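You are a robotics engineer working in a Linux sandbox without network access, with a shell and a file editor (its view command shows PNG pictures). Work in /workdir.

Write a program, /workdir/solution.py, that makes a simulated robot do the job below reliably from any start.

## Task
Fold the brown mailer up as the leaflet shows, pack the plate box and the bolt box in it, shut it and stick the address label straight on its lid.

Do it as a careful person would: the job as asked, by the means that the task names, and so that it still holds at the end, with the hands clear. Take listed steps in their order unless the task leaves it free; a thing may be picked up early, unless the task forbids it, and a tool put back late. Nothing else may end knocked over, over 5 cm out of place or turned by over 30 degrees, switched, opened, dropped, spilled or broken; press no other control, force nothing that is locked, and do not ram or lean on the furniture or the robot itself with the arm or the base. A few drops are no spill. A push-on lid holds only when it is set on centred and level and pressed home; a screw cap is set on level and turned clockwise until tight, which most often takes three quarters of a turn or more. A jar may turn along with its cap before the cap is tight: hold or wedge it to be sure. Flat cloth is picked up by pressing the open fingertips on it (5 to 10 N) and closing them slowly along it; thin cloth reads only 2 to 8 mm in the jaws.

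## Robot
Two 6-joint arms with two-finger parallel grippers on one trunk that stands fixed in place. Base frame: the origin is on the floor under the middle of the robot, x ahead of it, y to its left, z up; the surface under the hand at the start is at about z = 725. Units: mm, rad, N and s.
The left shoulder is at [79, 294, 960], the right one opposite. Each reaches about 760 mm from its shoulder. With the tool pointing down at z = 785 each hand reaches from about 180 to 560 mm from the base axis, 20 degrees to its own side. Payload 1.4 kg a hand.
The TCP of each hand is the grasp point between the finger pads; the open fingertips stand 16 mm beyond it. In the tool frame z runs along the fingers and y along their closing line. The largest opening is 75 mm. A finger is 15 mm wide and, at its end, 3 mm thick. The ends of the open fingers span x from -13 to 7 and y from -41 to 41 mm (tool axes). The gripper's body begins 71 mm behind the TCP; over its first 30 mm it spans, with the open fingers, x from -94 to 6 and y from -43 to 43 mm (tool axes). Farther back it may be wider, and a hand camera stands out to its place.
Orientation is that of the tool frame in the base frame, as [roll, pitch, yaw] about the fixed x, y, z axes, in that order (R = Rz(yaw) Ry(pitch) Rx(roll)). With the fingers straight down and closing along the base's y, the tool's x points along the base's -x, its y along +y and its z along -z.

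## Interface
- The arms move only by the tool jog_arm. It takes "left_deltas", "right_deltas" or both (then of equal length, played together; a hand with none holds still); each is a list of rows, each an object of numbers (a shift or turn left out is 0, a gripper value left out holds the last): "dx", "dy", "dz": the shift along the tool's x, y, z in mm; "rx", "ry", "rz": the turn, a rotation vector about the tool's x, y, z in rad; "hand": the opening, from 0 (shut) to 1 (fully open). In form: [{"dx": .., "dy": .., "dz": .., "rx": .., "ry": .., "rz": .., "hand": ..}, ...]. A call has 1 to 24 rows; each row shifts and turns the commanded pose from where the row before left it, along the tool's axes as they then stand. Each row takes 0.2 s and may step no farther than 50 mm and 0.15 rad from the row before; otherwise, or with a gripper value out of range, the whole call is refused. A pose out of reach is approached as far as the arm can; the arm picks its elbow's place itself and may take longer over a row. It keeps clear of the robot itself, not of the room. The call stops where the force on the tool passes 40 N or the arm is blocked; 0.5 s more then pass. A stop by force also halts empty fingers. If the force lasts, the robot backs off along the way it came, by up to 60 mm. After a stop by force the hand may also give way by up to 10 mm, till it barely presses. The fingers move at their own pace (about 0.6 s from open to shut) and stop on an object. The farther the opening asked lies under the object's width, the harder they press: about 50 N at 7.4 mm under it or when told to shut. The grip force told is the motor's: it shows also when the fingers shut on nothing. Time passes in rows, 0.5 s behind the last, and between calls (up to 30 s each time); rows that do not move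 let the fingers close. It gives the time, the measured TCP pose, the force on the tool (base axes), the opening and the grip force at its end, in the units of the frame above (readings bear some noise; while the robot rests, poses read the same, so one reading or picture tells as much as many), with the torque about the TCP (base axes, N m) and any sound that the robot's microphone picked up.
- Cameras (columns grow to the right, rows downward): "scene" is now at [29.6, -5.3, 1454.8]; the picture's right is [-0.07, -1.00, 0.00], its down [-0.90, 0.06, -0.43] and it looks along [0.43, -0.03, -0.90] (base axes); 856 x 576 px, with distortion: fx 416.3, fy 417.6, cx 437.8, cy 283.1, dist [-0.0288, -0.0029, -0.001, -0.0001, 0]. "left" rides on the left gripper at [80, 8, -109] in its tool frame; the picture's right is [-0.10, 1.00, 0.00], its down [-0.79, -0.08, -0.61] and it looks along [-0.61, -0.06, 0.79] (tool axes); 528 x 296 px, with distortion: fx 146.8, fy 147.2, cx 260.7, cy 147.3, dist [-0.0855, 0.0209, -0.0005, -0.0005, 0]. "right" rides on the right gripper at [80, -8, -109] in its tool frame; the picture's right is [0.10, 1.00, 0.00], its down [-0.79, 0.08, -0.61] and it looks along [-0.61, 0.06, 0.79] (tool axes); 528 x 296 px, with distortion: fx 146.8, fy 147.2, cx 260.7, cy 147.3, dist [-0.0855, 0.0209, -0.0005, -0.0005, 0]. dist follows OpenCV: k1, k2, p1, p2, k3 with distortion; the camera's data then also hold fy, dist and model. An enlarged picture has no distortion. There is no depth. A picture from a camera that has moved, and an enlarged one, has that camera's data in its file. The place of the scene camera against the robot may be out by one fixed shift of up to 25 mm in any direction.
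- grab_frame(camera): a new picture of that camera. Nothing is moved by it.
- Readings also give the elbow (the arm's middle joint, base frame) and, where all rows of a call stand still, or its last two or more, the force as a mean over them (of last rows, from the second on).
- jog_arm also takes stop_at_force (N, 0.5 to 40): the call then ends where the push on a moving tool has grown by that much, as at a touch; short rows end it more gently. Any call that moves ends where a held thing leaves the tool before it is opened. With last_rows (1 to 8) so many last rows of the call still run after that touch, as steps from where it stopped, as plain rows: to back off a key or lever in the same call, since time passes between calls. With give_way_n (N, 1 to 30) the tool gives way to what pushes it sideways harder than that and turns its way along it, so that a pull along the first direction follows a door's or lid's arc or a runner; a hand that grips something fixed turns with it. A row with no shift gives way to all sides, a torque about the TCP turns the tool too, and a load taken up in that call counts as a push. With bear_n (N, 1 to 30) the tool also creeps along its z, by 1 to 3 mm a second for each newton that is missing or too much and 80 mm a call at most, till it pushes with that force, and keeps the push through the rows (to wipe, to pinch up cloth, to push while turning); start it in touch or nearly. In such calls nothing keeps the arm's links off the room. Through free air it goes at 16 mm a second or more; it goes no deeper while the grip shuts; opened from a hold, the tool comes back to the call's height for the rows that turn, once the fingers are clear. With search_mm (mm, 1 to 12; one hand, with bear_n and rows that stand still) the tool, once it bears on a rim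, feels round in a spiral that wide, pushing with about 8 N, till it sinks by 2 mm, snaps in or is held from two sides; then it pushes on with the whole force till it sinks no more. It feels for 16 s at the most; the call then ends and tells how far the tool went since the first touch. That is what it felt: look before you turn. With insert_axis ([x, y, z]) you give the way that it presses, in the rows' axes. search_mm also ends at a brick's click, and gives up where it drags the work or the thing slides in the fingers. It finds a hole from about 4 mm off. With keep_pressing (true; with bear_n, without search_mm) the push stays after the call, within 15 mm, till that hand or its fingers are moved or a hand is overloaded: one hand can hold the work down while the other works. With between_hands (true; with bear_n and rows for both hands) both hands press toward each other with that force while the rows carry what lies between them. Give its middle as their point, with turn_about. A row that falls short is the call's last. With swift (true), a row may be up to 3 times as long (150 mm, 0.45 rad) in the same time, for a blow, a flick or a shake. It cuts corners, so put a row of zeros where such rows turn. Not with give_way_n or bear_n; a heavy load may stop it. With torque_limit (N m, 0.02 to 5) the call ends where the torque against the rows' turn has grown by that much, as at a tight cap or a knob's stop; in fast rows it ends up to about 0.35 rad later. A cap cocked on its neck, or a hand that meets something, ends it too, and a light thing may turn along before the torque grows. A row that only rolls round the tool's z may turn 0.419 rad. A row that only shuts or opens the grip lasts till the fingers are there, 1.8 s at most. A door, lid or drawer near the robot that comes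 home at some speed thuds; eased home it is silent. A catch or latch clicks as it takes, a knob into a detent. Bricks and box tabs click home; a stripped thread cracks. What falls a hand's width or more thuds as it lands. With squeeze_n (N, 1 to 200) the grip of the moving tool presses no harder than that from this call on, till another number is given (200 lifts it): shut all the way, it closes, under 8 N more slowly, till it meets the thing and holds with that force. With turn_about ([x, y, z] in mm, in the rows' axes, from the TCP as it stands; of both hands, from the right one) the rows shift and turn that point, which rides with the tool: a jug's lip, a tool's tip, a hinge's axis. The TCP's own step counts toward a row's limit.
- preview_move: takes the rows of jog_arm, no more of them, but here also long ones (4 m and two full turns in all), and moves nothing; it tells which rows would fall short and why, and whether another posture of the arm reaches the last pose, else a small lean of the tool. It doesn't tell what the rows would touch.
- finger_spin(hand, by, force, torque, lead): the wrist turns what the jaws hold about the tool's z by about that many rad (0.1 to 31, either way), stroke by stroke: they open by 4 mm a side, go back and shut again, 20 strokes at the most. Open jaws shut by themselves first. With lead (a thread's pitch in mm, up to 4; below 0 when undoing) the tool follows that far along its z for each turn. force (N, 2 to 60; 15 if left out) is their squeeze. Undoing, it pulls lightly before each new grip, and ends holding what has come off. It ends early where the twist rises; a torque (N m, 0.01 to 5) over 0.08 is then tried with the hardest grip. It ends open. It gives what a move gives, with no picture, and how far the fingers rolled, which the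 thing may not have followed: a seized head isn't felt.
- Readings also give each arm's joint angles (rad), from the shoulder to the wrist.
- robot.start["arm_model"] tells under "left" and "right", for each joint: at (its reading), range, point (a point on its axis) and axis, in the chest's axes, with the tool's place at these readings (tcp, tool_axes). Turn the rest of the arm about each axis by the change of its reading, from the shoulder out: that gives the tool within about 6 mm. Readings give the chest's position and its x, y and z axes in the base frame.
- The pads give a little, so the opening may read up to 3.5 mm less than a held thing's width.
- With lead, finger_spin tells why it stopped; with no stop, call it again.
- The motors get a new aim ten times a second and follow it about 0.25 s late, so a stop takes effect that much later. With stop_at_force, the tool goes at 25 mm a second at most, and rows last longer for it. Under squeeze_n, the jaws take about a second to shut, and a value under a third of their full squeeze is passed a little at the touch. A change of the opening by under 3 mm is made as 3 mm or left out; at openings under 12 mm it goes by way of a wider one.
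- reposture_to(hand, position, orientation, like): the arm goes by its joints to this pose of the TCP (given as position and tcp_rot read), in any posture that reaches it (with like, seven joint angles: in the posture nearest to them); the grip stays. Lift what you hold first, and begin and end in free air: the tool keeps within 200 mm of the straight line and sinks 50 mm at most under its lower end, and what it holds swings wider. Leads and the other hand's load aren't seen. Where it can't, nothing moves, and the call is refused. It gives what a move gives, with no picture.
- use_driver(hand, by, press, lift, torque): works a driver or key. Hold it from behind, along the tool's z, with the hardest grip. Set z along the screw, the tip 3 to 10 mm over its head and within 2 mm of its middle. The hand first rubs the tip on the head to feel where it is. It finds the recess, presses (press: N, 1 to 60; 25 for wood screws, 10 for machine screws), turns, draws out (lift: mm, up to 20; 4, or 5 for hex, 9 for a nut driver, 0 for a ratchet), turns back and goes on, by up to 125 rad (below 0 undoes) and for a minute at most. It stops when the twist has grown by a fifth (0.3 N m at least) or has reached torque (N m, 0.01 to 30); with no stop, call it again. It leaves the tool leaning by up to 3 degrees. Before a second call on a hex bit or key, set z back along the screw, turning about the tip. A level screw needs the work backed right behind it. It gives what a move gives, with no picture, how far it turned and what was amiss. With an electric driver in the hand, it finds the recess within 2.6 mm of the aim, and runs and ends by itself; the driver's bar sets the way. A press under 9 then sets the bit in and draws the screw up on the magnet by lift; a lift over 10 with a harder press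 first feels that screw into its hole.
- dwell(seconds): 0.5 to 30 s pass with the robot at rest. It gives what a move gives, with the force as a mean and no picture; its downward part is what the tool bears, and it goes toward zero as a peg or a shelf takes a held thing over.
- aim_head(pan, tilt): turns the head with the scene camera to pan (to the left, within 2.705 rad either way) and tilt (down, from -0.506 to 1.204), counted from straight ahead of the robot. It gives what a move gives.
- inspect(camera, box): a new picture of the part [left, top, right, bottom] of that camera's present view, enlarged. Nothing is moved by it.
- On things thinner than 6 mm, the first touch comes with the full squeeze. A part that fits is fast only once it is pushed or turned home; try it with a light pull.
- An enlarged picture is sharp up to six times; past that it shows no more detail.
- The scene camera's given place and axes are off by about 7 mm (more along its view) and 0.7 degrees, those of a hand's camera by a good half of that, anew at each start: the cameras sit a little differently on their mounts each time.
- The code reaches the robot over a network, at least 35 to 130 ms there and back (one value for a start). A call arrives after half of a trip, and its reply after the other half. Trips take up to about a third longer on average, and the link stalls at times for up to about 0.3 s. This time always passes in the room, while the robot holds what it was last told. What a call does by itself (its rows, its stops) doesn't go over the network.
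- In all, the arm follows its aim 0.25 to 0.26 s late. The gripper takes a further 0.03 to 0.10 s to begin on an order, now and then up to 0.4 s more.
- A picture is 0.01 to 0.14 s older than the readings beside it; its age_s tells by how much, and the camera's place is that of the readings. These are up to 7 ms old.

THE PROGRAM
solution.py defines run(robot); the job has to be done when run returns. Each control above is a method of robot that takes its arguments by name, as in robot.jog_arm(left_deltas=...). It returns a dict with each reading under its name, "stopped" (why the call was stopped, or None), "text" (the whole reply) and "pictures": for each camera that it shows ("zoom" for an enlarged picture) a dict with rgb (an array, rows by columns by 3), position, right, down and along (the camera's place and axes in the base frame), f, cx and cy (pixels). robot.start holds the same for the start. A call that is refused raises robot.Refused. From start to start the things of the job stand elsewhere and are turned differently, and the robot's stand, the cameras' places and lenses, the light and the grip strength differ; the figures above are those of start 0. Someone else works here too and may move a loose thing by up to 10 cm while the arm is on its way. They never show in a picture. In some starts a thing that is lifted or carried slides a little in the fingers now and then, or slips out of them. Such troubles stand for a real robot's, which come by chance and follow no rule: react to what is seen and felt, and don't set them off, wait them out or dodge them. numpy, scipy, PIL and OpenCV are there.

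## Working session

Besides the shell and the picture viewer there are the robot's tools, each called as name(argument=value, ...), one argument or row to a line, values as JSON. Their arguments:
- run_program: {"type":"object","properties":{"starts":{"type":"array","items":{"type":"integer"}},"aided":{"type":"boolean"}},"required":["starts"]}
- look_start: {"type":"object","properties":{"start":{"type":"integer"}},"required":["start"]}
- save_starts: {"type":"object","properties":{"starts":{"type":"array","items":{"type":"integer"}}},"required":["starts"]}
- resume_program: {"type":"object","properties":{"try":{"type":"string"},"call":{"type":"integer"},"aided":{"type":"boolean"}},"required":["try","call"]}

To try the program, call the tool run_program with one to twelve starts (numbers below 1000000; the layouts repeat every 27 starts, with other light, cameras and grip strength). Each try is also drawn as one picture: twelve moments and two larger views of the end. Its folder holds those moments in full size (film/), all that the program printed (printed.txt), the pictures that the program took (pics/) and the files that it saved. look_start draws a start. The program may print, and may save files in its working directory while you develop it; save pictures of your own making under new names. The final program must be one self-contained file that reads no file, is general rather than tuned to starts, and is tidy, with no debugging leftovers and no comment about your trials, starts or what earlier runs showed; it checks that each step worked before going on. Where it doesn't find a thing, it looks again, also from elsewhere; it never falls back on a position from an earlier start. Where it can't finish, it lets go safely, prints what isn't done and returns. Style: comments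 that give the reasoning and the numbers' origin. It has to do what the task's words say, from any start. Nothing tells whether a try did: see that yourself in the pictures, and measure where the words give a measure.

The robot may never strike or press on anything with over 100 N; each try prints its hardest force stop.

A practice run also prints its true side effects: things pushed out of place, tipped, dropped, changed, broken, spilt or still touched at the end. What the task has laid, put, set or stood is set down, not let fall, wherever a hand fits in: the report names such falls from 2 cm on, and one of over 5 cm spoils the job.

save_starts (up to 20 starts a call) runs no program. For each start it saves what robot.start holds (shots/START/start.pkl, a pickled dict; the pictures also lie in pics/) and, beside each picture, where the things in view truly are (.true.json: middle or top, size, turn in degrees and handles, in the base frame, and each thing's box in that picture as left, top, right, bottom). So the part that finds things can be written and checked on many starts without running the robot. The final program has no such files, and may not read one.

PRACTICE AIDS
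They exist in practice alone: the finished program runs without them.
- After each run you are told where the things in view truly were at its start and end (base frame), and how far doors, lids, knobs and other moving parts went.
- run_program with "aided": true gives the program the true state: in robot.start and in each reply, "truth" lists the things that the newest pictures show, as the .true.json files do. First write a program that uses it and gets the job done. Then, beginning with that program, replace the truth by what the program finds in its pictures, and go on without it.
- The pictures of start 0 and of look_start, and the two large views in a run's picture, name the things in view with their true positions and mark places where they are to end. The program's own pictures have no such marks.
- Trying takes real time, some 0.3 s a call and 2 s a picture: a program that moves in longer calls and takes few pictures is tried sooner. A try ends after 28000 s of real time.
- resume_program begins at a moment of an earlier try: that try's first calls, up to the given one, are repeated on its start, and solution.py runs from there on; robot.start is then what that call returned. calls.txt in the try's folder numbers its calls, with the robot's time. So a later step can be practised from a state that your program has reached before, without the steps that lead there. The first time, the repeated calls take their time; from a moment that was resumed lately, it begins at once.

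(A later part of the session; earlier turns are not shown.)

```bash
cd /workdir && cat src/o_fold.py
```

```text
    def track(self, hand, aims, stride=2, slack=np.inf, **options):
        """Plays pushes a few at a time, each time making up for how far the soft arm has fallen short.
        That is done along the push only: friction ties the finger to the card in the other ways."""
        bias = 0.0
        for k in range(0, len(aims), stride):
            part = aims[k:k + stride]
            self.play(hand, [a.moved(bias * unit(a.force), force=a.force) for a in part], **options)
            miss = part[-1].point - self.mailer.local(self.rig.tip(hand, part[-1].at))
            bias = np.clip(bias + 0.7 * miss @ unit(part[-1].force) * (not self.dry), -20, 20)
            self.trace(f"miss {miss} bias {bias:.0f}", hand)
            if np.linalg.norm(miss) > slack:
                raise Blocked("the finger is held back")

    def pry(self, move, roll, shift):
        """Rolls the hand by `roll` degrees, standing `shift` mm farther out. Tells whether the flap then
        presses on the finger."""
        rig, hand, stand, inner, wide = self.rig, move.hand, move.stand.moved(shift * move.hinge.flat), move.inner, move.wide
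        axis, push = self.mailer.R @ np.cross(move.hinge.flat, move.hinge.raised), -20 * UP
        # The squeeze draws the inner fingertip towards the crease, so the arm pulls against that.
        pull = push - 5 * self.mailer.R @ move.hinge.flat
        rolled = lambda angle, opening, force: Aim(pivot.point, turn(axis * np.radians(angle)) @ pivot.R, opening, force, inner(max(opening, move.length + 2)))
        self.play(hand, [stand.moved(8 * UP)], step=8)
        miss = (stand.point - self.mailer.local(rig.tip(hand, stand.at))) * (1 - UP)
        both = Aim(stand.tcp + move.R @ inner(0) + miss, move.R, wide, at=inner(0))
        self.play(hand, [both.moved(3 * UP), both, both.moved(0, force=-10 * UP)], step=8)
        for _ in range(2):
            rig.go({hand: rig.here(hand, inner(0.8 * wide)).moved(0, force=push)}, step=8)
        # The inner fingertip slides at about 14 N. The jaws are told an opening at which they press so
        # hard with that tip still inside the crease; left to shut, they would draw it onto the flap.
        rig.go({hand: [rig.aims[hand].moved(0, move.length + spare, pull) for spare in (4, 4, 0.5, 0.5)]}, squeeze_n=200)
        pivot = rig.here(hand, inner(move.length + 2))
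        rig.go({hand: [rolled(a, move.length + (0.5 if a < 20 else -2.6), pull) for a in np.linspace(0, roll, 8)]}, swing=0.05)
        risen = rig.squeeze(hand) > 1.5
        rig.go({hand: [rolled(roll, wide, push)] * 2 + [rolled(a, wide, push / 2) for a in np.linspace(roll, 1, 4)]}, swing=0.1)
        self.let_go(hand, 14)
        return risen or self.dry

    def start_flap(self, name, moves, nips):
        """Pries the named flap in one of the given ways, while the other hand holds the base. The first
        hold on the edge is only as deep as the card is thick, so a stiff flap is raised a little first, in
        up to `nips` goes; then the finger can take it from lower down. Tells whether it stays up."""
        move = moves[self.arrange(*[move.work for move in moves])]
        self.hold(OTHER[move.hand], BASE, lambda x, y: abs(x + 40 * SIDE[move.hand]) + abs(y), move.work[move.hand], force=15)
        self.travel(move.hand, move.stand.moved(25 * UP).placed(self.mailer))
        shifts = itertools.islice(itertools.cycle((-1, -4, 2, -2, 0)), self.tried.count(name), None)
        self.tried.append(name)
        self.practise(name, move)
        any(self.pry(move, 26, next(shifts)) for _ in range(nips))
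        self.pry(move, 44, -1 if nips else next(shifts))
        self.let_go(move.hand)
        self.let_go(OTHER[move.hand])
        self.angles[name] = 18
        self.park()
        self.review(sweep(name, 0, 40))
        return self.raised(name)

    def practise(self, name, move):
        pass

    def raised(self, name):
        """A pried flap springs back to 16 degrees or more; the look can take a flat one for up to 11."""
        return name in self.tried and self.bent(name) > 12

    def fold_front(self):
        pries = [Pry(hand, crease("front", {}, x=SIDE[hand] * 45), 62, vec(-SIDE[hand], 0, 0), 35) for hand in HANDS]
        if self.bent("front") < 25 and not self.start_flap("front", pries, 6):
            return
        moves = [FrontFold(hand, self.bent("front")) for hand in HANDS]
        move = moves[self.arrange(*[move.work for move in moves])]
        hand = move.hand
        self.travel(hand, move.entry[0].placed(self.mailer))
        self.hold(OTHER[hand], BASE, lambda x, y: abs(x + SIDE[hand] * 30) + 2 * y, move.work[hand], move.shapes, force=22)
        self.play(hand, move.entry, step=10)
        self.track(hand, move.arc, step=10)
        self.rig.wait(8)
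        self.trace("over", hand)
        self.play(hand, move.out, step=15)
        self.angles["front"] = 81
        self.let_go(OTHER[hand])

    def fold_back(self):
        ready = lambda move: not move.flat or self.bent(f"{move.hand} wing") > 25

        def score(move):
            pry = np.inf if ready(move) else max(self.best_place(pry.work)[0] for pry in move.pries)
            return min(pry, self.best_place(move.work)[0]) - 6 * self.tried.count(move.hand)
        move = max((BackFold(hand, self.angles) for hand in HANDS), key=score)
        hand, grip = move.hand, move.grip
        self.tried.append(hand)
        if not ready(move) and not self.start_flap(f"{hand} wing", move.pries, 1):
            return
        self.arrange(move.work)
        self.travel(hand, move.entry[0].placed(self.mailer))
        self.hold(OTHER[hand], BASE, lambda x, y: abs(x) - 2 * y, move.first[::2], [{"back": a} for a in (70, 86)])
        self.play(hand, move.entry, step=10)
        self.play(hand, move.pinch[:-1], step=10)
        self.play(hand, move.pinch[-1:] * 3, squeeze_n=12)
        self.trace("pinched", hand)
        self.track(hand, move.first, step=12)
        self.trace("up", hand)
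        # The lid would come down on a hand that stands on the base, so that hand moves to the side flap.
        self.play(hand, [grip(a) for a in (74, 64, 54, 44)], step=20)
        self.let_go(OTHER[hand], 70)
        self.angles["back"] = 44
        self.hold(OTHER[hand], FLAPS[OTHER[hand]], lambda x, y: abs(x), move.second[::2], [{"back": a} for a in (90, 110, 125, move.over)])
        self.track(hand, move.second, step=12)
        self.rig.wait(8)
        self.trace("over", hand)
        self.play(hand, [grip(a) for a in np.linspace(move.over, 82, 7)], step=20)
        self.play(hand, [grip(82).moved(0, 30)] * 2, squeeze_n=200)
        self.play(hand, [grip(82).moved(-60 * grip(82).R[:, 2], 30)], step=15)
        self.angles.update({"back": 81, f"{hand} wing": 5})
        self.let_go(OTHER[hand])

    def pusher(self, hand, stations):
        """Aims for a shut fingertip at each station (point, push, the card's shape there; mailer frame).
        Of all chains of attitudes, it takes the one that keeps best clear of card, things and joint limits."""
        rig, R = self.rig, self.mailer.R @ ATTITUDES
        other, costs = rig.balls(OTHER[hand]), []
        for k, (point, push, shape) in enumerate(stations):
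            tree = cKDTree(np.vstack([self.mailer(card_points(shape)), *self.things.values()]))
            # Neither edge of the triangular finger may pass through the card.
            edges = np.vstack([R @ edge for edge in (vec(0, 0, -1), unit(vec(-1, 0, -1)))])
            crossed = Card(self.mailer, shape).cast(self.mailer(point), edges).min(1).reshape(2, -1).min(0) < 100
            cost = np.where(crossed, np.inf, 0.0)
            # The first station must also be open to a hand that comes in along its fingers.
            for back in (0,) if k else (0, 25, 55):
                tcp = self.mailer(point) - np.einsum("nij,nj->ni", R, leading(ATTITUDES, push)) - back * R[..., 2]
                margin = rig.margin(hand, tcp, R)
                cost += np.where(margin > 0.08, (40 * np.maximum(0.35 - margin, 0)) ** 2, np.inf)
                good = np.isfinite(cost)
                centres, radii = balls = arm_balls(rig.arms[hand], tcp[good], R[good], 0)
                free = np.minimum(tree.query(centres, distance_upper_bound=70)[0], centres[..., 2] - self.table) - radii
                # The farther a part is from the fingertip, the less sure its place.
                need = np.minimum(0.35 * (np.linalg.norm(centres - self.mailer(point), axis=-1) - 10), 25)
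                cost[good] += (np.maximum(need - free, 0) ** 2 * 8 / (np.maximum(need, 0) + 3)).max(1) + np.maximum(45 - gap(balls, other), 0) ** 2
            costs.append(cost)
        chain, total = cheapest_chain(costs, SWING_COST)
        self.note(f"pusher cost {total:.0f}", *[f"{np.degrees(np.arctan2(*R[1::-1, 2])):.0f}/{np.degrees(np.arccos(-R[2, 2])):.0f}/{np.degrees(np.arctan2(*R[1::-1, 0])):.0f}" for R in ATTITUDES[chain]])
        return [Aim(point, R, 0, push, leading(R, push)) for (point, push, _), R in zip(stations, ATTITUDES[chain])]

    def push_flap(self, hand, name, over, rest, spot, force, seconds=5):
        """Pushes the standing flap `name` to the angle `over` by a finger on `spot` (panel, x, y), keeps it
        there till the crease has set, and backs out. It should spring back to `rest`."""
        if self.locked:
            self.hold_wall()
        elif not self.holding:
            self.hold(OTHER[hand], FLAPS[OTHER[hand]], lambda x, y: abs(x), force=18)
        start = self.angles.get(name, 0)
        way = np.sign(over - start)

        def station(angle, behind, force):
            shape = {**self.angles, name: angle}
            point, normal = outside(shape, *spot, behind if way > 0 else -behind - CARD)
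            return point, way * force * normal, shape
        angles = np.linspace(start + 5 * way, over, int(abs(over - start) / 14) + 2)
        first, *arc = self.pusher(hand, [station(start, 18, 1e-3)] + [station(a, 0, force) for a in angles])
        clear = first.moved(-55 * first.R[:, 2])
        self.approach(hand, clear)
        self.play(hand, [first], step=15)
        self.track(hand, arc, 3, step=12)
        self.rig.wait(seconds)
        self.play(hand, [a.moved(0) for a in arc[::-1]] + [first, clear], step=25)
        self.angles[name] = rest
        self.trace("done", hand)

    def fold_ear(self, hand, wall):
        name = f"{hand} {wall} ear"
        self.push_flap(hand, name, 158, 90, (name, SIDE[hand] * 149, 86 if wall == "back" else -86), 1.0)

    def right_wall(self, hand, wall):
        spot = (f"{hand} wing", SIDE[hand] * 128, 195) if wall == "back" else ("front", SIDE[hand] * 70, -108)
        self.push_flap(hand, wall, 96, 79, spot, 1.0 if wall == "back" else 3.0, 1)

    def flatten_wing(self, hand):
        name = f"{hand} wing"
        self.push_flap(hand, name, -15, 0, (name, SIDE[hand] * 135, 195), 1.2, 4)

    def roll_side(self, hand):
        move = SideRoll(hand, self.bent(f"{hand} outer"), self.bent(f"{hand} top", f"{hand} inner"))
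        rig, root = self.rig, move.root
        self.arrange(together(move.work, self.handle() or move.stand))
        self.travel(hand, move.entry[0].placed(self.mailer))
        if self.locked:
            self.hold_wall()
        else:
            self.hold(OTHER[hand], BASE, lambda x, y: abs(x + 50 * SIDE[hand]) + abs(y), move.work[hand], [move.shape(90, 90)], force=18)
        self.look()
        self.play(hand, move.entry, step=10)
        # On its right way the finger keeps within 10 mm of its aims.
        self.track(hand, move.lift, 4, slack=18, step=12)
        self.trace("lifted", hand)
        self.track(hand, move.bend, slack=18, step=10)
        # The inner wall passes the ears only while the outer one stands within 84 to 91 degrees.
        for shift in np.outer((0, 3, -3, 6, -6), root.flat):
            bias = np.zeros(3)
            for aim in move.close[:-3]:
                for _ in range(3):
                    self.play(hand, [aim.moved(bias + shift, force=aim.force)], step=6)
                    miss = aim.point + shift - self.mailer.local(rig.tip(hand, fingertip(aim.R, root.flat, rig.opening(hand))))
                    bias = np.clip(bias + 0.8 * miss * (1, 0, 0.6) * (not self.dry), (-15, 0, -5), (15, 0, 8))
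                    if abs(miss[0]) < 1.6 and miss[2] > -4:
                        break
                if miss[2] < -8:
                    self.trace(f"jam {miss}", hand)
                    break
            else:
                break
        self.play(hand, [a.moved(bias * (1, 0, 0) + shift, force=a.force) for a in move.close[-3:]], step=6)
        return move

    def latch_side(self, move, latched):
        """Rolling the hand about its palm works as a cam, and brings the tabs over their slots."""
        rig, hand = self.rig, move.hand
        x, y = self.mailer.local(rig.tip(hand, PALM))[0], move.palm[1]

        def press(roll, force, squeeze, opening=0):
            """The hand sinks as the wall gives, so the force is fed forward from where it has got to."""
            palm = np.clip(self.mailer.local(rig.tip(hand, PALM)), (x, y - 9, 0), (x, y + 5, np.inf))
            aim = Aim(palm, move.attitude(roll), opening, -force * UP, PALM).placed(self.mailer)
            if rig.margin(hand, *rig.arms[hand].command(aim)) > 0.02 or roll < 10:
                try:
                    rig.go({hand: [aim] * 3}, step=8, swing=0.04, squeeze_n=squeeze)
                except Blocked as reason:
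                    # From about 28 N on the robot takes a press on the wall for a blocked arm.
                    if "blocked" not in str(reason):
                        raise
            return palm[2] - self.mailer.local(rig.tip(hand, PALM))[2]
        press(0, 8, 35, 13)
        for force, squeeze in ((22, 24), (22, 32), (25, 24), (25, 32)):
            for part in (0.5, 0.8, 1, 1, 1, 1):
                if latched() or press(7, part * force, 9) < 2.5 and part == 1:
                    break
            # Outer wall, ears and inner wall read 9 mm or more.
            if rig.opening(hand) < 7.5 and not latched() and not self.dry:
                raise Blocked("the side wall is not between the fingers")
            for roll in (3, 9, 14, 19, 23, 27):
                if not latched():
                    press(roll, force, squeeze)
        self.trace(f"latch {roll} {force} clicks {rig.clicks}", hand)
        rig.clicks += self.dry
        if not latched():
            raise Blocked("the tabs do not click")
        press(3, 20, 200, 22)
        # The hand stays on the finished wall, to hold the box and to move it.
        self.release()
        press(3, 14, 200, 4)
        press(8, 14, 200, 4)
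        self.holding = hand

    def close_side(self, hand):
        """The tabs' click is the proof of a locked wall; its folds hide each other from the camera."""
        clicks = self.rig.clicks

        def latched():
            if self.rig.clicks > clicks:
                self.locked.add(hand)
                self.angles.update(locked_shape([hand]))
            return hand in self.locked
        try:
            self.latch_side(self.roll_side(hand), latched)
        finally:
            latched()

    def release(self):
        """Takes the hand that holds the mailer off it."""
        rig, hand = self.rig, self.holding
        if not hand:
            return
        aim = rig.aims[hand]
        if np.array_equal(aim.at, PALM):
            # The fingers reach deep down both faces of the wall, so they leave it in their own plane.
            here = rig.here(hand, PALM)
            up = unit(UP - here.R[:, 1] * here.R[2, 1])
            rig.go({hand: [here.moved(0, 32, aim.force)] * 3 + [here.moved(0, 32), here.moved(25 * up, 32)]}, step=8)
        elif aim.opening == 0:
            rig.go({hand: [aim.moved(0)] + [aim.moved(0, 24)] * 2}, step=8)
        self.let_go(hand, 70)
        self.travel(hand, self.home(hand))
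```

```bash
cd /workdir && cat src/n_place.py
```

```text
    # ------------------------------------------------------------ holding the card down

    def holder(self, hand, panel, cost, work=(), shapes=()):
        """The best way for `hand` to stand with both fingertips on the rectangle `panel` (mailer frame), and
        its score. It keeps clear of the other hand's aims `work` and of the card as it is and in all `shapes`.
        `cost` rates a spot in mm."""
        rig, (x0, x1, y0, y1), z = self.rig, panel, CARD
        options = []
        for stance, tilt, azimuth in itertools.product((62,), (0, 12, 24, 36), range(0, 360, 30)):
            for camera in (azimuth, azimuth + 180) if tilt else (azimuth,):
                R = pointing(azimuth, tilt, camera)
                dx, dy = np.abs(R[:2, 1]) * stance / 2 + 8
                if x1 - x0 > 2 * dx and y1 - y0 > 2 * dy:
                    options += [Aim((x, y, z), R, stance) for x in np.arange(x0 + dx, x1 - dx, 15)
                                for y in np.linspace(y0 + dy, y1 - dy, 5)]
        price = np.array([0.1 * cost(*a.point[:2]) + 0.35 * np.degrees(np.arccos(-a.R[2, 2])) for a in options])
        tcp, R = stack(options)
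        margin = np.minimum(rig.margin(hand, self.mailer(tcp), self.mailer.R @ R), (self.mailer(tcp)[:, 0] - self.edge - 25) / 100)
        other, work = rig.arms[OTHER[hand]], [a.placed(self.mailer) for a in work] + [rig.aims[OTHER[hand]]]
        poses = [pose for a in work for pose in ((a.tcp, a.R), other.true(*other.command(a)))]
        balls = arm_balls(other, *map(np.array, zip(*poses)), max(a.opening or 0 for a in work))
        worker = cKDTree(balls[0].reshape(-1, 3)), np.tile(balls[1], len(poses))
        cards = np.vstack([card_points({**self.angles, **shape}) for shape in ({}, *shapes)])
        tree = cKDTree(np.vstack([self.mailer(cards[cards[:, 2] > z + 7]), *self.things.values()]))
        best = -1e9, None, 0, 0
        for i in sorted(np.flatnonzero(margin > 0.15), key=lambda i: price[i]):
            if 30 - price[i] < best[0]:
                break
            aim = options[i].placed(self.mailer)
            centres, radii = rig.balls(hand, aim, aim.opening)
            pressed = rig.arms[hand].command(aim.moved(0, force=-26 * UP))
            if rig.margin(hand, *pressed) < 0.08:
                continue
            distance, nearest = worker[0].query([centres, arm_balls(rig.arms[hand], *pressed, aim.opening)[0]], 12)
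            between = ((distance - worker[1][nearest]).min((0, 2)) - radii).min() - 3
            free = (tree.query([centres, centres + 25 * UP])[0] - radii).min() - 5
            score = min(between, 40) / 2 + 5 * min(between - 10, 0) + min(free, 20) / 2 + 5 * min(free - 7, 0) - price[i]
            if score > best[0]:
                best = score, options[i], free, between
        if best[1]:
            self.note(f"holder {hand} free {best[2]:.0f} apart {best[3]:.0f} at {best[1].point} z {best[1].R[:, 2] * 10} x {best[1].R[:, 0] * 10}")
        return best[:2]

    def hold(self, hand, *wishes, force=26):
        """Holds the card down; the wishes are those of `holder`."""
        stand = self.holder(hand, *wishes)[1]
        if stand is None:
            raise Blocked("no place to hold the card down")
        self.approach(hand, stand.moved(25 * UP))
        self.rig.press(hand, stand.placed(self.mailer), force)
        self.holding = hand

    def let_go(self, hand, rise=30):
        aim, self.holding = self.rig.aims[hand], None if self.holding == hand else self.holding
        self.rig.go({hand: [aim.moved(0), aim.moved(rise * UP)]}, step=15)

    # ------------------------------------------------------------ placing the mailer

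    def space(self, frames):
        """How far (mm) the card would be from other things and from the robot's trunk, and its base from
        the table's edge, at each frame."""
        outline = frames(card_points(self.angles)[::5, None])
        distance = np.minimum(self.obstacles(card=False).query(outline, distance_upper_bound=60)[0], outline[..., 0] - 110).min(0)
        corners = frames(np.array(list(itertools.product(BASE[:2], BASE[2:], [0])))[:, None])
        return np.minimum(np.minimum(distance, 60), corners[..., 0].min(0) - self.edge + 15)

    def rate(self, frames, work):
        """The room (mm; 100 for a radian from the arms' limits) that `work` would have with the mailer at each frame."""
        rig, card, room = self.rig, cKDTree(card_points(self.angles)), self.space(frames) + 5
        # To brush a box that is yet to be packed does no harm, so the boxes count as 6 mm lower.
        things = cKDTree(np.vstack([cloud - 6 * UP * ("box" in name) for name, cloud in self.things.items()]))
        for hand in HANDS:
            arm = rig.arms[hand]
            if hand not in work and not self.locked:
                # It will have to hold the base down, which it can to 620 mm from its first joint.
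                room = np.minimum(room, (620 - np.linalg.norm((frames(50 * SIDE[hand], 0, 0) - arm.foot)[:, :2], axis=1)) / 2)
            for step in work.get(hand, ()):
                live = np.flatnonzero(room > -15)
                aim = step.placed(frames[live])
                centres, radii = arm_balls(arm, aim.tcp, aim.R, step.opening)
                rooms = [room[live], 100 * rig.margin(hand, aim.tcp, aim.R), 100 * rig.margin(hand, *arm.command(aim)) + 4,
                         (things.query(centres, distance_upper_bound=80)[0] - radii).min(1),
                         (card.query(frames[live].local(np.swapaxes(centres[:, -LINKS:], 0, 1)), distance_upper_bound=80)[0].T - radii[-LINKS:]).min(1) + 10]
                if step.tcp[2] < 25 and step.force[2] < -5:
                    rooms.append(aim.tcp[:, 0] - self.edge - 25)
                room[live] = np.min(rooms, 0)
        return room

    def worth(self, frames, work):
        """The room for `work`, where more than 20 mm add little and less than 10 count threefold."""
        return np.interp(self.rate(frames, work), (-100, 10, 20, 35), (-320, 10, 20, 26))

    def best_place(self, work):
        """The best frame for `work` that is not needlessly far away: its score, its worth and the frame."""
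        def rated(*axes):
            x, y, yaw = np.reshape(np.meshgrid(*axes, indexing="ij"), (3, -1))
            places = Frame(np.c_[x, y, 0 * x + self.table], yaw)
            way = 0.03 * np.linalg.norm(places.origin - self.mailer.origin, axis=1) + 0.08 * np.abs(wrap(yaw - self.mailer.yaw))
            return places, self.worth(places, together(work, self.handle())), way
        grid = range(340, 520, 15), range(-180, 350, 20), range(-130, -45, 8)
        places, worth, way = rated(*grid)
        # Places beyond a narrow pass between other things are second best, those cut off a last resort.
        space, detour = self.space(places), 0
        for width, price in ((8, 12), (2, 45)):
            regions = ndimage.label((space > width).reshape([*map(len, grid)]), np.ones((3, 3, 3)))[0].ravel()
            detour = detour + price * (regions != regions[np.where(space > width, way, np.inf).argmin()])
        best = (worth - way - detour).argmax()
        steps = np.linspace(-1, 1, 7)
        places, worth, way = rated(places.origin[best, 0] + 15 * steps, places.origin[best, 1] + 20 * steps, places.yaw[best] + 8 * steps)
        return (worth - way).max() - detour[best], worth[(worth - way).argmax()], places[(worth - way).argmax()]

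    def arrange(self, *works):
        """Moves the mailer, if need be, to where one of the `works` has room, and gives that work's number."""
        goal = None
        self.sight([name for name in SIZES if name in self.things])
        for count in range(12):
            here = np.array([self.worth(self.mailer[None], work)[0] for work in works])
            if here.max() < 14 and goal is None:
                _, best, goal = max(map(self.best_place, works[:6]), key=lambda option: option[0])
            if goal is None or here.max() > min(best - 4, 14) - count:
                break
            self.note(f"arrange from {self.mailer.origin[:2]} {self.mailer.yaw:.0f} worth {here} to {goal.origin[:2]} {goal.yaw:.0f} worth {best:.0f}")
            try:
                (self.drag if self.handle() else self.slide)(self.route(goal))
            except Blocked as reason:
                self.note(f"BLOCKED arrange: {reason}")
                self.recover()
            self.review(place=(10, 4))
        self.note(f"arranged {self.mailer.origin[:2]} {self.mailer.yaw:.0f} worth {here}")
        if here.max() < -15:
            raise Blocked("there is no room")
        return int(here.argmax())

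    def handle(self):
        """The pinch on a wall by which the box can be dragged, as work; none if it has to be slid."""
        if self.holding and self.rig.aims[self.holding].opening < 10:
            return {self.holding: [self.rig.aims[self.holding].placed(self.mailer.inverse())]}
        if self.bent("lid") > 45:
            return {}
        return {"right": [front_grip()]} if len(self.locked) == 2 else {hand: [side_grip(hand)] for hand in self.locked}

    def hold_wall(self):
        """Pinches the wall that is the box's handle, and presses it down."""
        if self.holding:
            return
        (hand, (grip,)), = self.handle().items()
        self.approach(hand, grip.moved(55 * UP))
        self.play(hand, [grip], step=12)
        self.play(hand, [grip.moved(0, 0)] * 4, squeeze_n=30)
        self.rig.go({hand: self.rig.here(hand).moved(0, 0, -14 * UP)}, step=8, squeeze_n=200)
        self.holding = hand

    def bent(self, *creases):
        return sum(self.angles.get(name, 0.0) for name in creases)

    def route(self, goal):
        """Frames that lead the mailer to `goal` past the other things. It may turn either way round."""
        start, best = self.mailer, (np.inf,)
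        shifts = np.array(list(itertools.product(range(-120, 121, 15), range(-120, 121, 15), [0])), float)
        links = (np.linalg.norm(shifts[:, None] - shifts, axis=-1) / 10) ** 2
        spin = wrap(goal.yaw - start.yaw)
        for angle in [spin] + [spin - 360 * np.sign(spin)] * int(abs(spin) > 90):
            parts = np.linspace(0, 1, int(max(abs(angle) / 10, np.linalg.norm(goal.origin - start.origin) / 25)) + 3)
            stations = [Frame(start.origin + (goal.origin - start.origin) * t + shifts, np.full(len(shifts), start.yaw + angle * t)) for t in parts]
            costs = [np.maximum(20 - self.space(f), 0) ** 2 + np.maximum(10 - self.rate(f, self.handle()), 0) ** 2 / 3 + 4 for f in stations]
            costs[0] = costs[-1] = np.where(shifts.any(1), np.inf, 0)
            chain, cost = cheapest_chain(costs, links)
            best = min(best, (cost, [f[i] for f, i in zip(stations, chain)]), key=lambda b: b[0])
        self.note(f"route cost {best[0]:.0f} space {min(self.space(f[None])[0] for f in best[1]):.0f}")
        return best[1]

    def footholds(self, hand, stroke):
        """The best ways for a shut fingertip to stand on level card while the mailer goes through the frames
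        `stroke`. For each its room (mm), its spot in the mailer's frame, and its aims as one array."""
        rig, poses, spots = self.rig, panel_poses(self.angles), []
        for name, (R, t) in poses.items():
            low, high = SAMPLES[name].min(0) + 22, SAMPLES[name].max(0) - 22
            if abs(R[2, 2]) > cos(4) and (low < high)[:2].all() and "wing" not in name:
                spots += [R @ vec(x, y, 0) + t + CARD / 2 * UP for x in (low[0], high[0]) for y in (low[1], high[1])]
        cards, things, options = card_points(self.angles), self.obstacles(card=False), []
        ways = [(0, 0), (90, 0), (0, 15), (0, 30)] + [(SIDE[hand] * a, t) for a in (45, 90) for t in (15, 30)]
        # Hands on spots close together have to lean apart.
        for spot, choice in itertools.product(spots, (ways, ways[-1:])):
            raised, best = cKDTree(np.vstack([cards[cards[:, 2] > spot[2] + 7], 999 * UP])), (-np.inf,)
            for (azimuth, tilt), camera in itertools.product(choice, (0, 180)):
                R = pointing(azimuth, tilt, azimuth + camera)
                aim = Aim(stroke(spot), np.tile(R, (len(stroke.yaw), 1, 1)), 0)
                room = min(100 * rig.margin(hand, aim.tcp, aim.R).min(), aim.point[:, 0].min() - self.edge - 15, 25)
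                if room - tilt / 6 > max(best[0], 0):
                    pulling = rig.arms[hand].command(aim.moved(0, force=7 * unit(np.gradient(aim.point, axis=0)) - 13 * UP))
                    centres, radii = rig.balls(hand, aim, 0)
                    free = np.minimum(things.query(centres)[0], raised.query(stroke.local(np.swapaxes(centres, 0, 1)))[0].T)
                    room = min(room, (free - radii).min(), 100 * rig.margin(hand, *pulling).min())
                    best = max(best, (room - tilt / 6, spot, aim), key=lambda b: b[0])
            options += [best] * int(best[0] > 2)
        return options

    def slide(self, frames):
        """Draws the mailer along the first few of `frames` by a fingertip of each hand. One hand alone cannot
        steer it, since the card rubs on the table as far out as its panels reach; it can only bring it nearer."""
        rig = self.rig
        self.release()
        self.park()
        worth = lambda left, right: min(left[0], right[0], 15) + min(np.linalg.norm(left[1] - right[1]), 280) / 8
        between = lambda left, right: gap(rig.balls("left", left[2], 0), rig.balls("right", right[2], 0)).min()
        for count in (7, 5, 3, 2, 4):
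            stroke = Frame([f.origin for f in frames[:count]], [f.yaw for f in frames[:count]])
            options = {hand: self.footholds(hand, stroke) for hand in HANDS}
            pairs = sorted(itertools.product(*options.values()), key=lambda p: -worth(*p))
            stands = next((dict(zip(HANDS, p)) for p in pairs[:400] if worth(*p) > 24 and between(*p) > 45), None)
            if stands:
                break
        else:
            singles = [{hand: option} for hand in HANDS for option in options[hand]]
            if not singles:
                raise Blocked("the mailer is out of reach")
            middle = card_points(self.angles).mean(0)
            stands = min(singles, key=lambda single: sum(np.linalg.norm(spot - middle) for _, spot, _ in single.values()))
        self.note(f"slide {len(stroke.yaw)} of {len(frames)}", *[f"{h} {p[0]:.0f} {p[1][:2]} {p[2].R[0, :, 2] * 10}" for h, p in stands.items()])
        ways = {hand: [Aim(point, aim.R[0], 0) for point in aim.point] for hand, (_, _, aim) in stands.items()}
        for hand, way in ways.items():
            self.approach(hand, way[0].moved(25 * UP).placed(self.mailer.inverse()))
        try:
            self.draw(ways, 13)
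        finally:
            self.mailer = min(frames[:count], key=lambda f: sum(np.linalg.norm(f(spot) - rig.tip(hand)) for hand, (_, spot, _) in stands.items()))
        self.park()

    def draw(self, ways, force=11):
        """Stands each hand of {hand: aims} on its first aim, and draws what lies under it along the others."""
        rig, bias, plans = self.rig, {hand: np.zeros(3) for hand in ways}, {}
        heading = lambda way: way / (np.linalg.norm(way) + 2)
        for hand, way in ways.items():
            rig.press(hand, way[0], force)
            # The joints' play takes up about 8 mm before a fingertip moves.
            plan = [(two.moved(8 * heading(two.point - one.point)), heading(two.point - one.point)) for one, two in zip(way, way[1:])]
            plans[hand] = plan + plan[-1:] * 7

        # The friction on the table, about 0.35, bends the soft arms back by 6 mm a newton. It is fed forward,
        # and what they still lag adds to the pull, up to what the fingertips' own friction can give.
        def pulling(hand, aim):
            pull = 0.35 * force * heading(lag(hand, aim)) + bias[hand]
            return aim.moved(0, force=pull * min(0.62 * force / (np.linalg.norm(pull) + 1e-9), 1) - force * UP)
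        lag = lambda hand, aim: (aim.point - rig.tip(hand, aim.at)) * (1 - UP)
        for stage in zip(*plans.values()):
            rig.go({hand: pulling(hand, aim) for hand, (aim, _) in zip(ways, stage)}, step=12)
            for hand, (aim, _) in zip(ways, stage):
                bias[hand] = 0.9 * bias[hand] + 0.15 * lag(hand, aim) * (not self.dry)
            if all(lag(hand, plan[-1][0]) @ plan[-1][1] < 2.5 and step is plan[-1] for step, (hand, plan) in zip(stage, plans.items())):
                break
        self.note("slid", *[f"miss {lag(h, plans[h][-1][0])} bias {bias[h]}" for h in ways])
        # Bent arms would shoot the load on as they lift.
        rest = {hand: rig.here(hand, way[0].at).moved(0, 0) for hand, way in ways.items()}
        rig.go({hand: [aim.moved(0, force=-force * UP), aim, aim.moved(30 * UP)] for hand, aim in rest.items()}, step=15)

    def drag(self, frames):
        """Moves the box along `frames` by the wall that a hand holds."""
        self.park()
        self.hold_wall()
        rig, hand = self.rig, self.holding
        held = rig.aims[hand]
        grip = rig.here(hand, held.at).moved(0, held.opening, -3 * UP).placed(self.mailer.inverse())
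        rig.go({hand: [grip.placed(frame) for frame in frames]}, step=15, swing=0.06)
        rig.go({hand: rig.aims[hand].moved(0, force=held.force)}, step=8)
        self.mailer = frames[-1]

    # ------------------------------------------------------------ folding

    def play(self, hand, aims, **options):
        """Plays aims given in the mailer's frame. A hand that holds the card down leans against their push."""
        paths = {hand: [a.placed(self.mailer) for a in aims]}
        if self.holding == OTHER[hand]:
            stand = self.rig.aims[self.holding]
            paths[self.holding] = [stand.moved(0, force=stand.force * UP - 0.7 * a.force * (1 - UP))
                                   for a in paths[hand]]
        self.rig.go(paths, **options)
```

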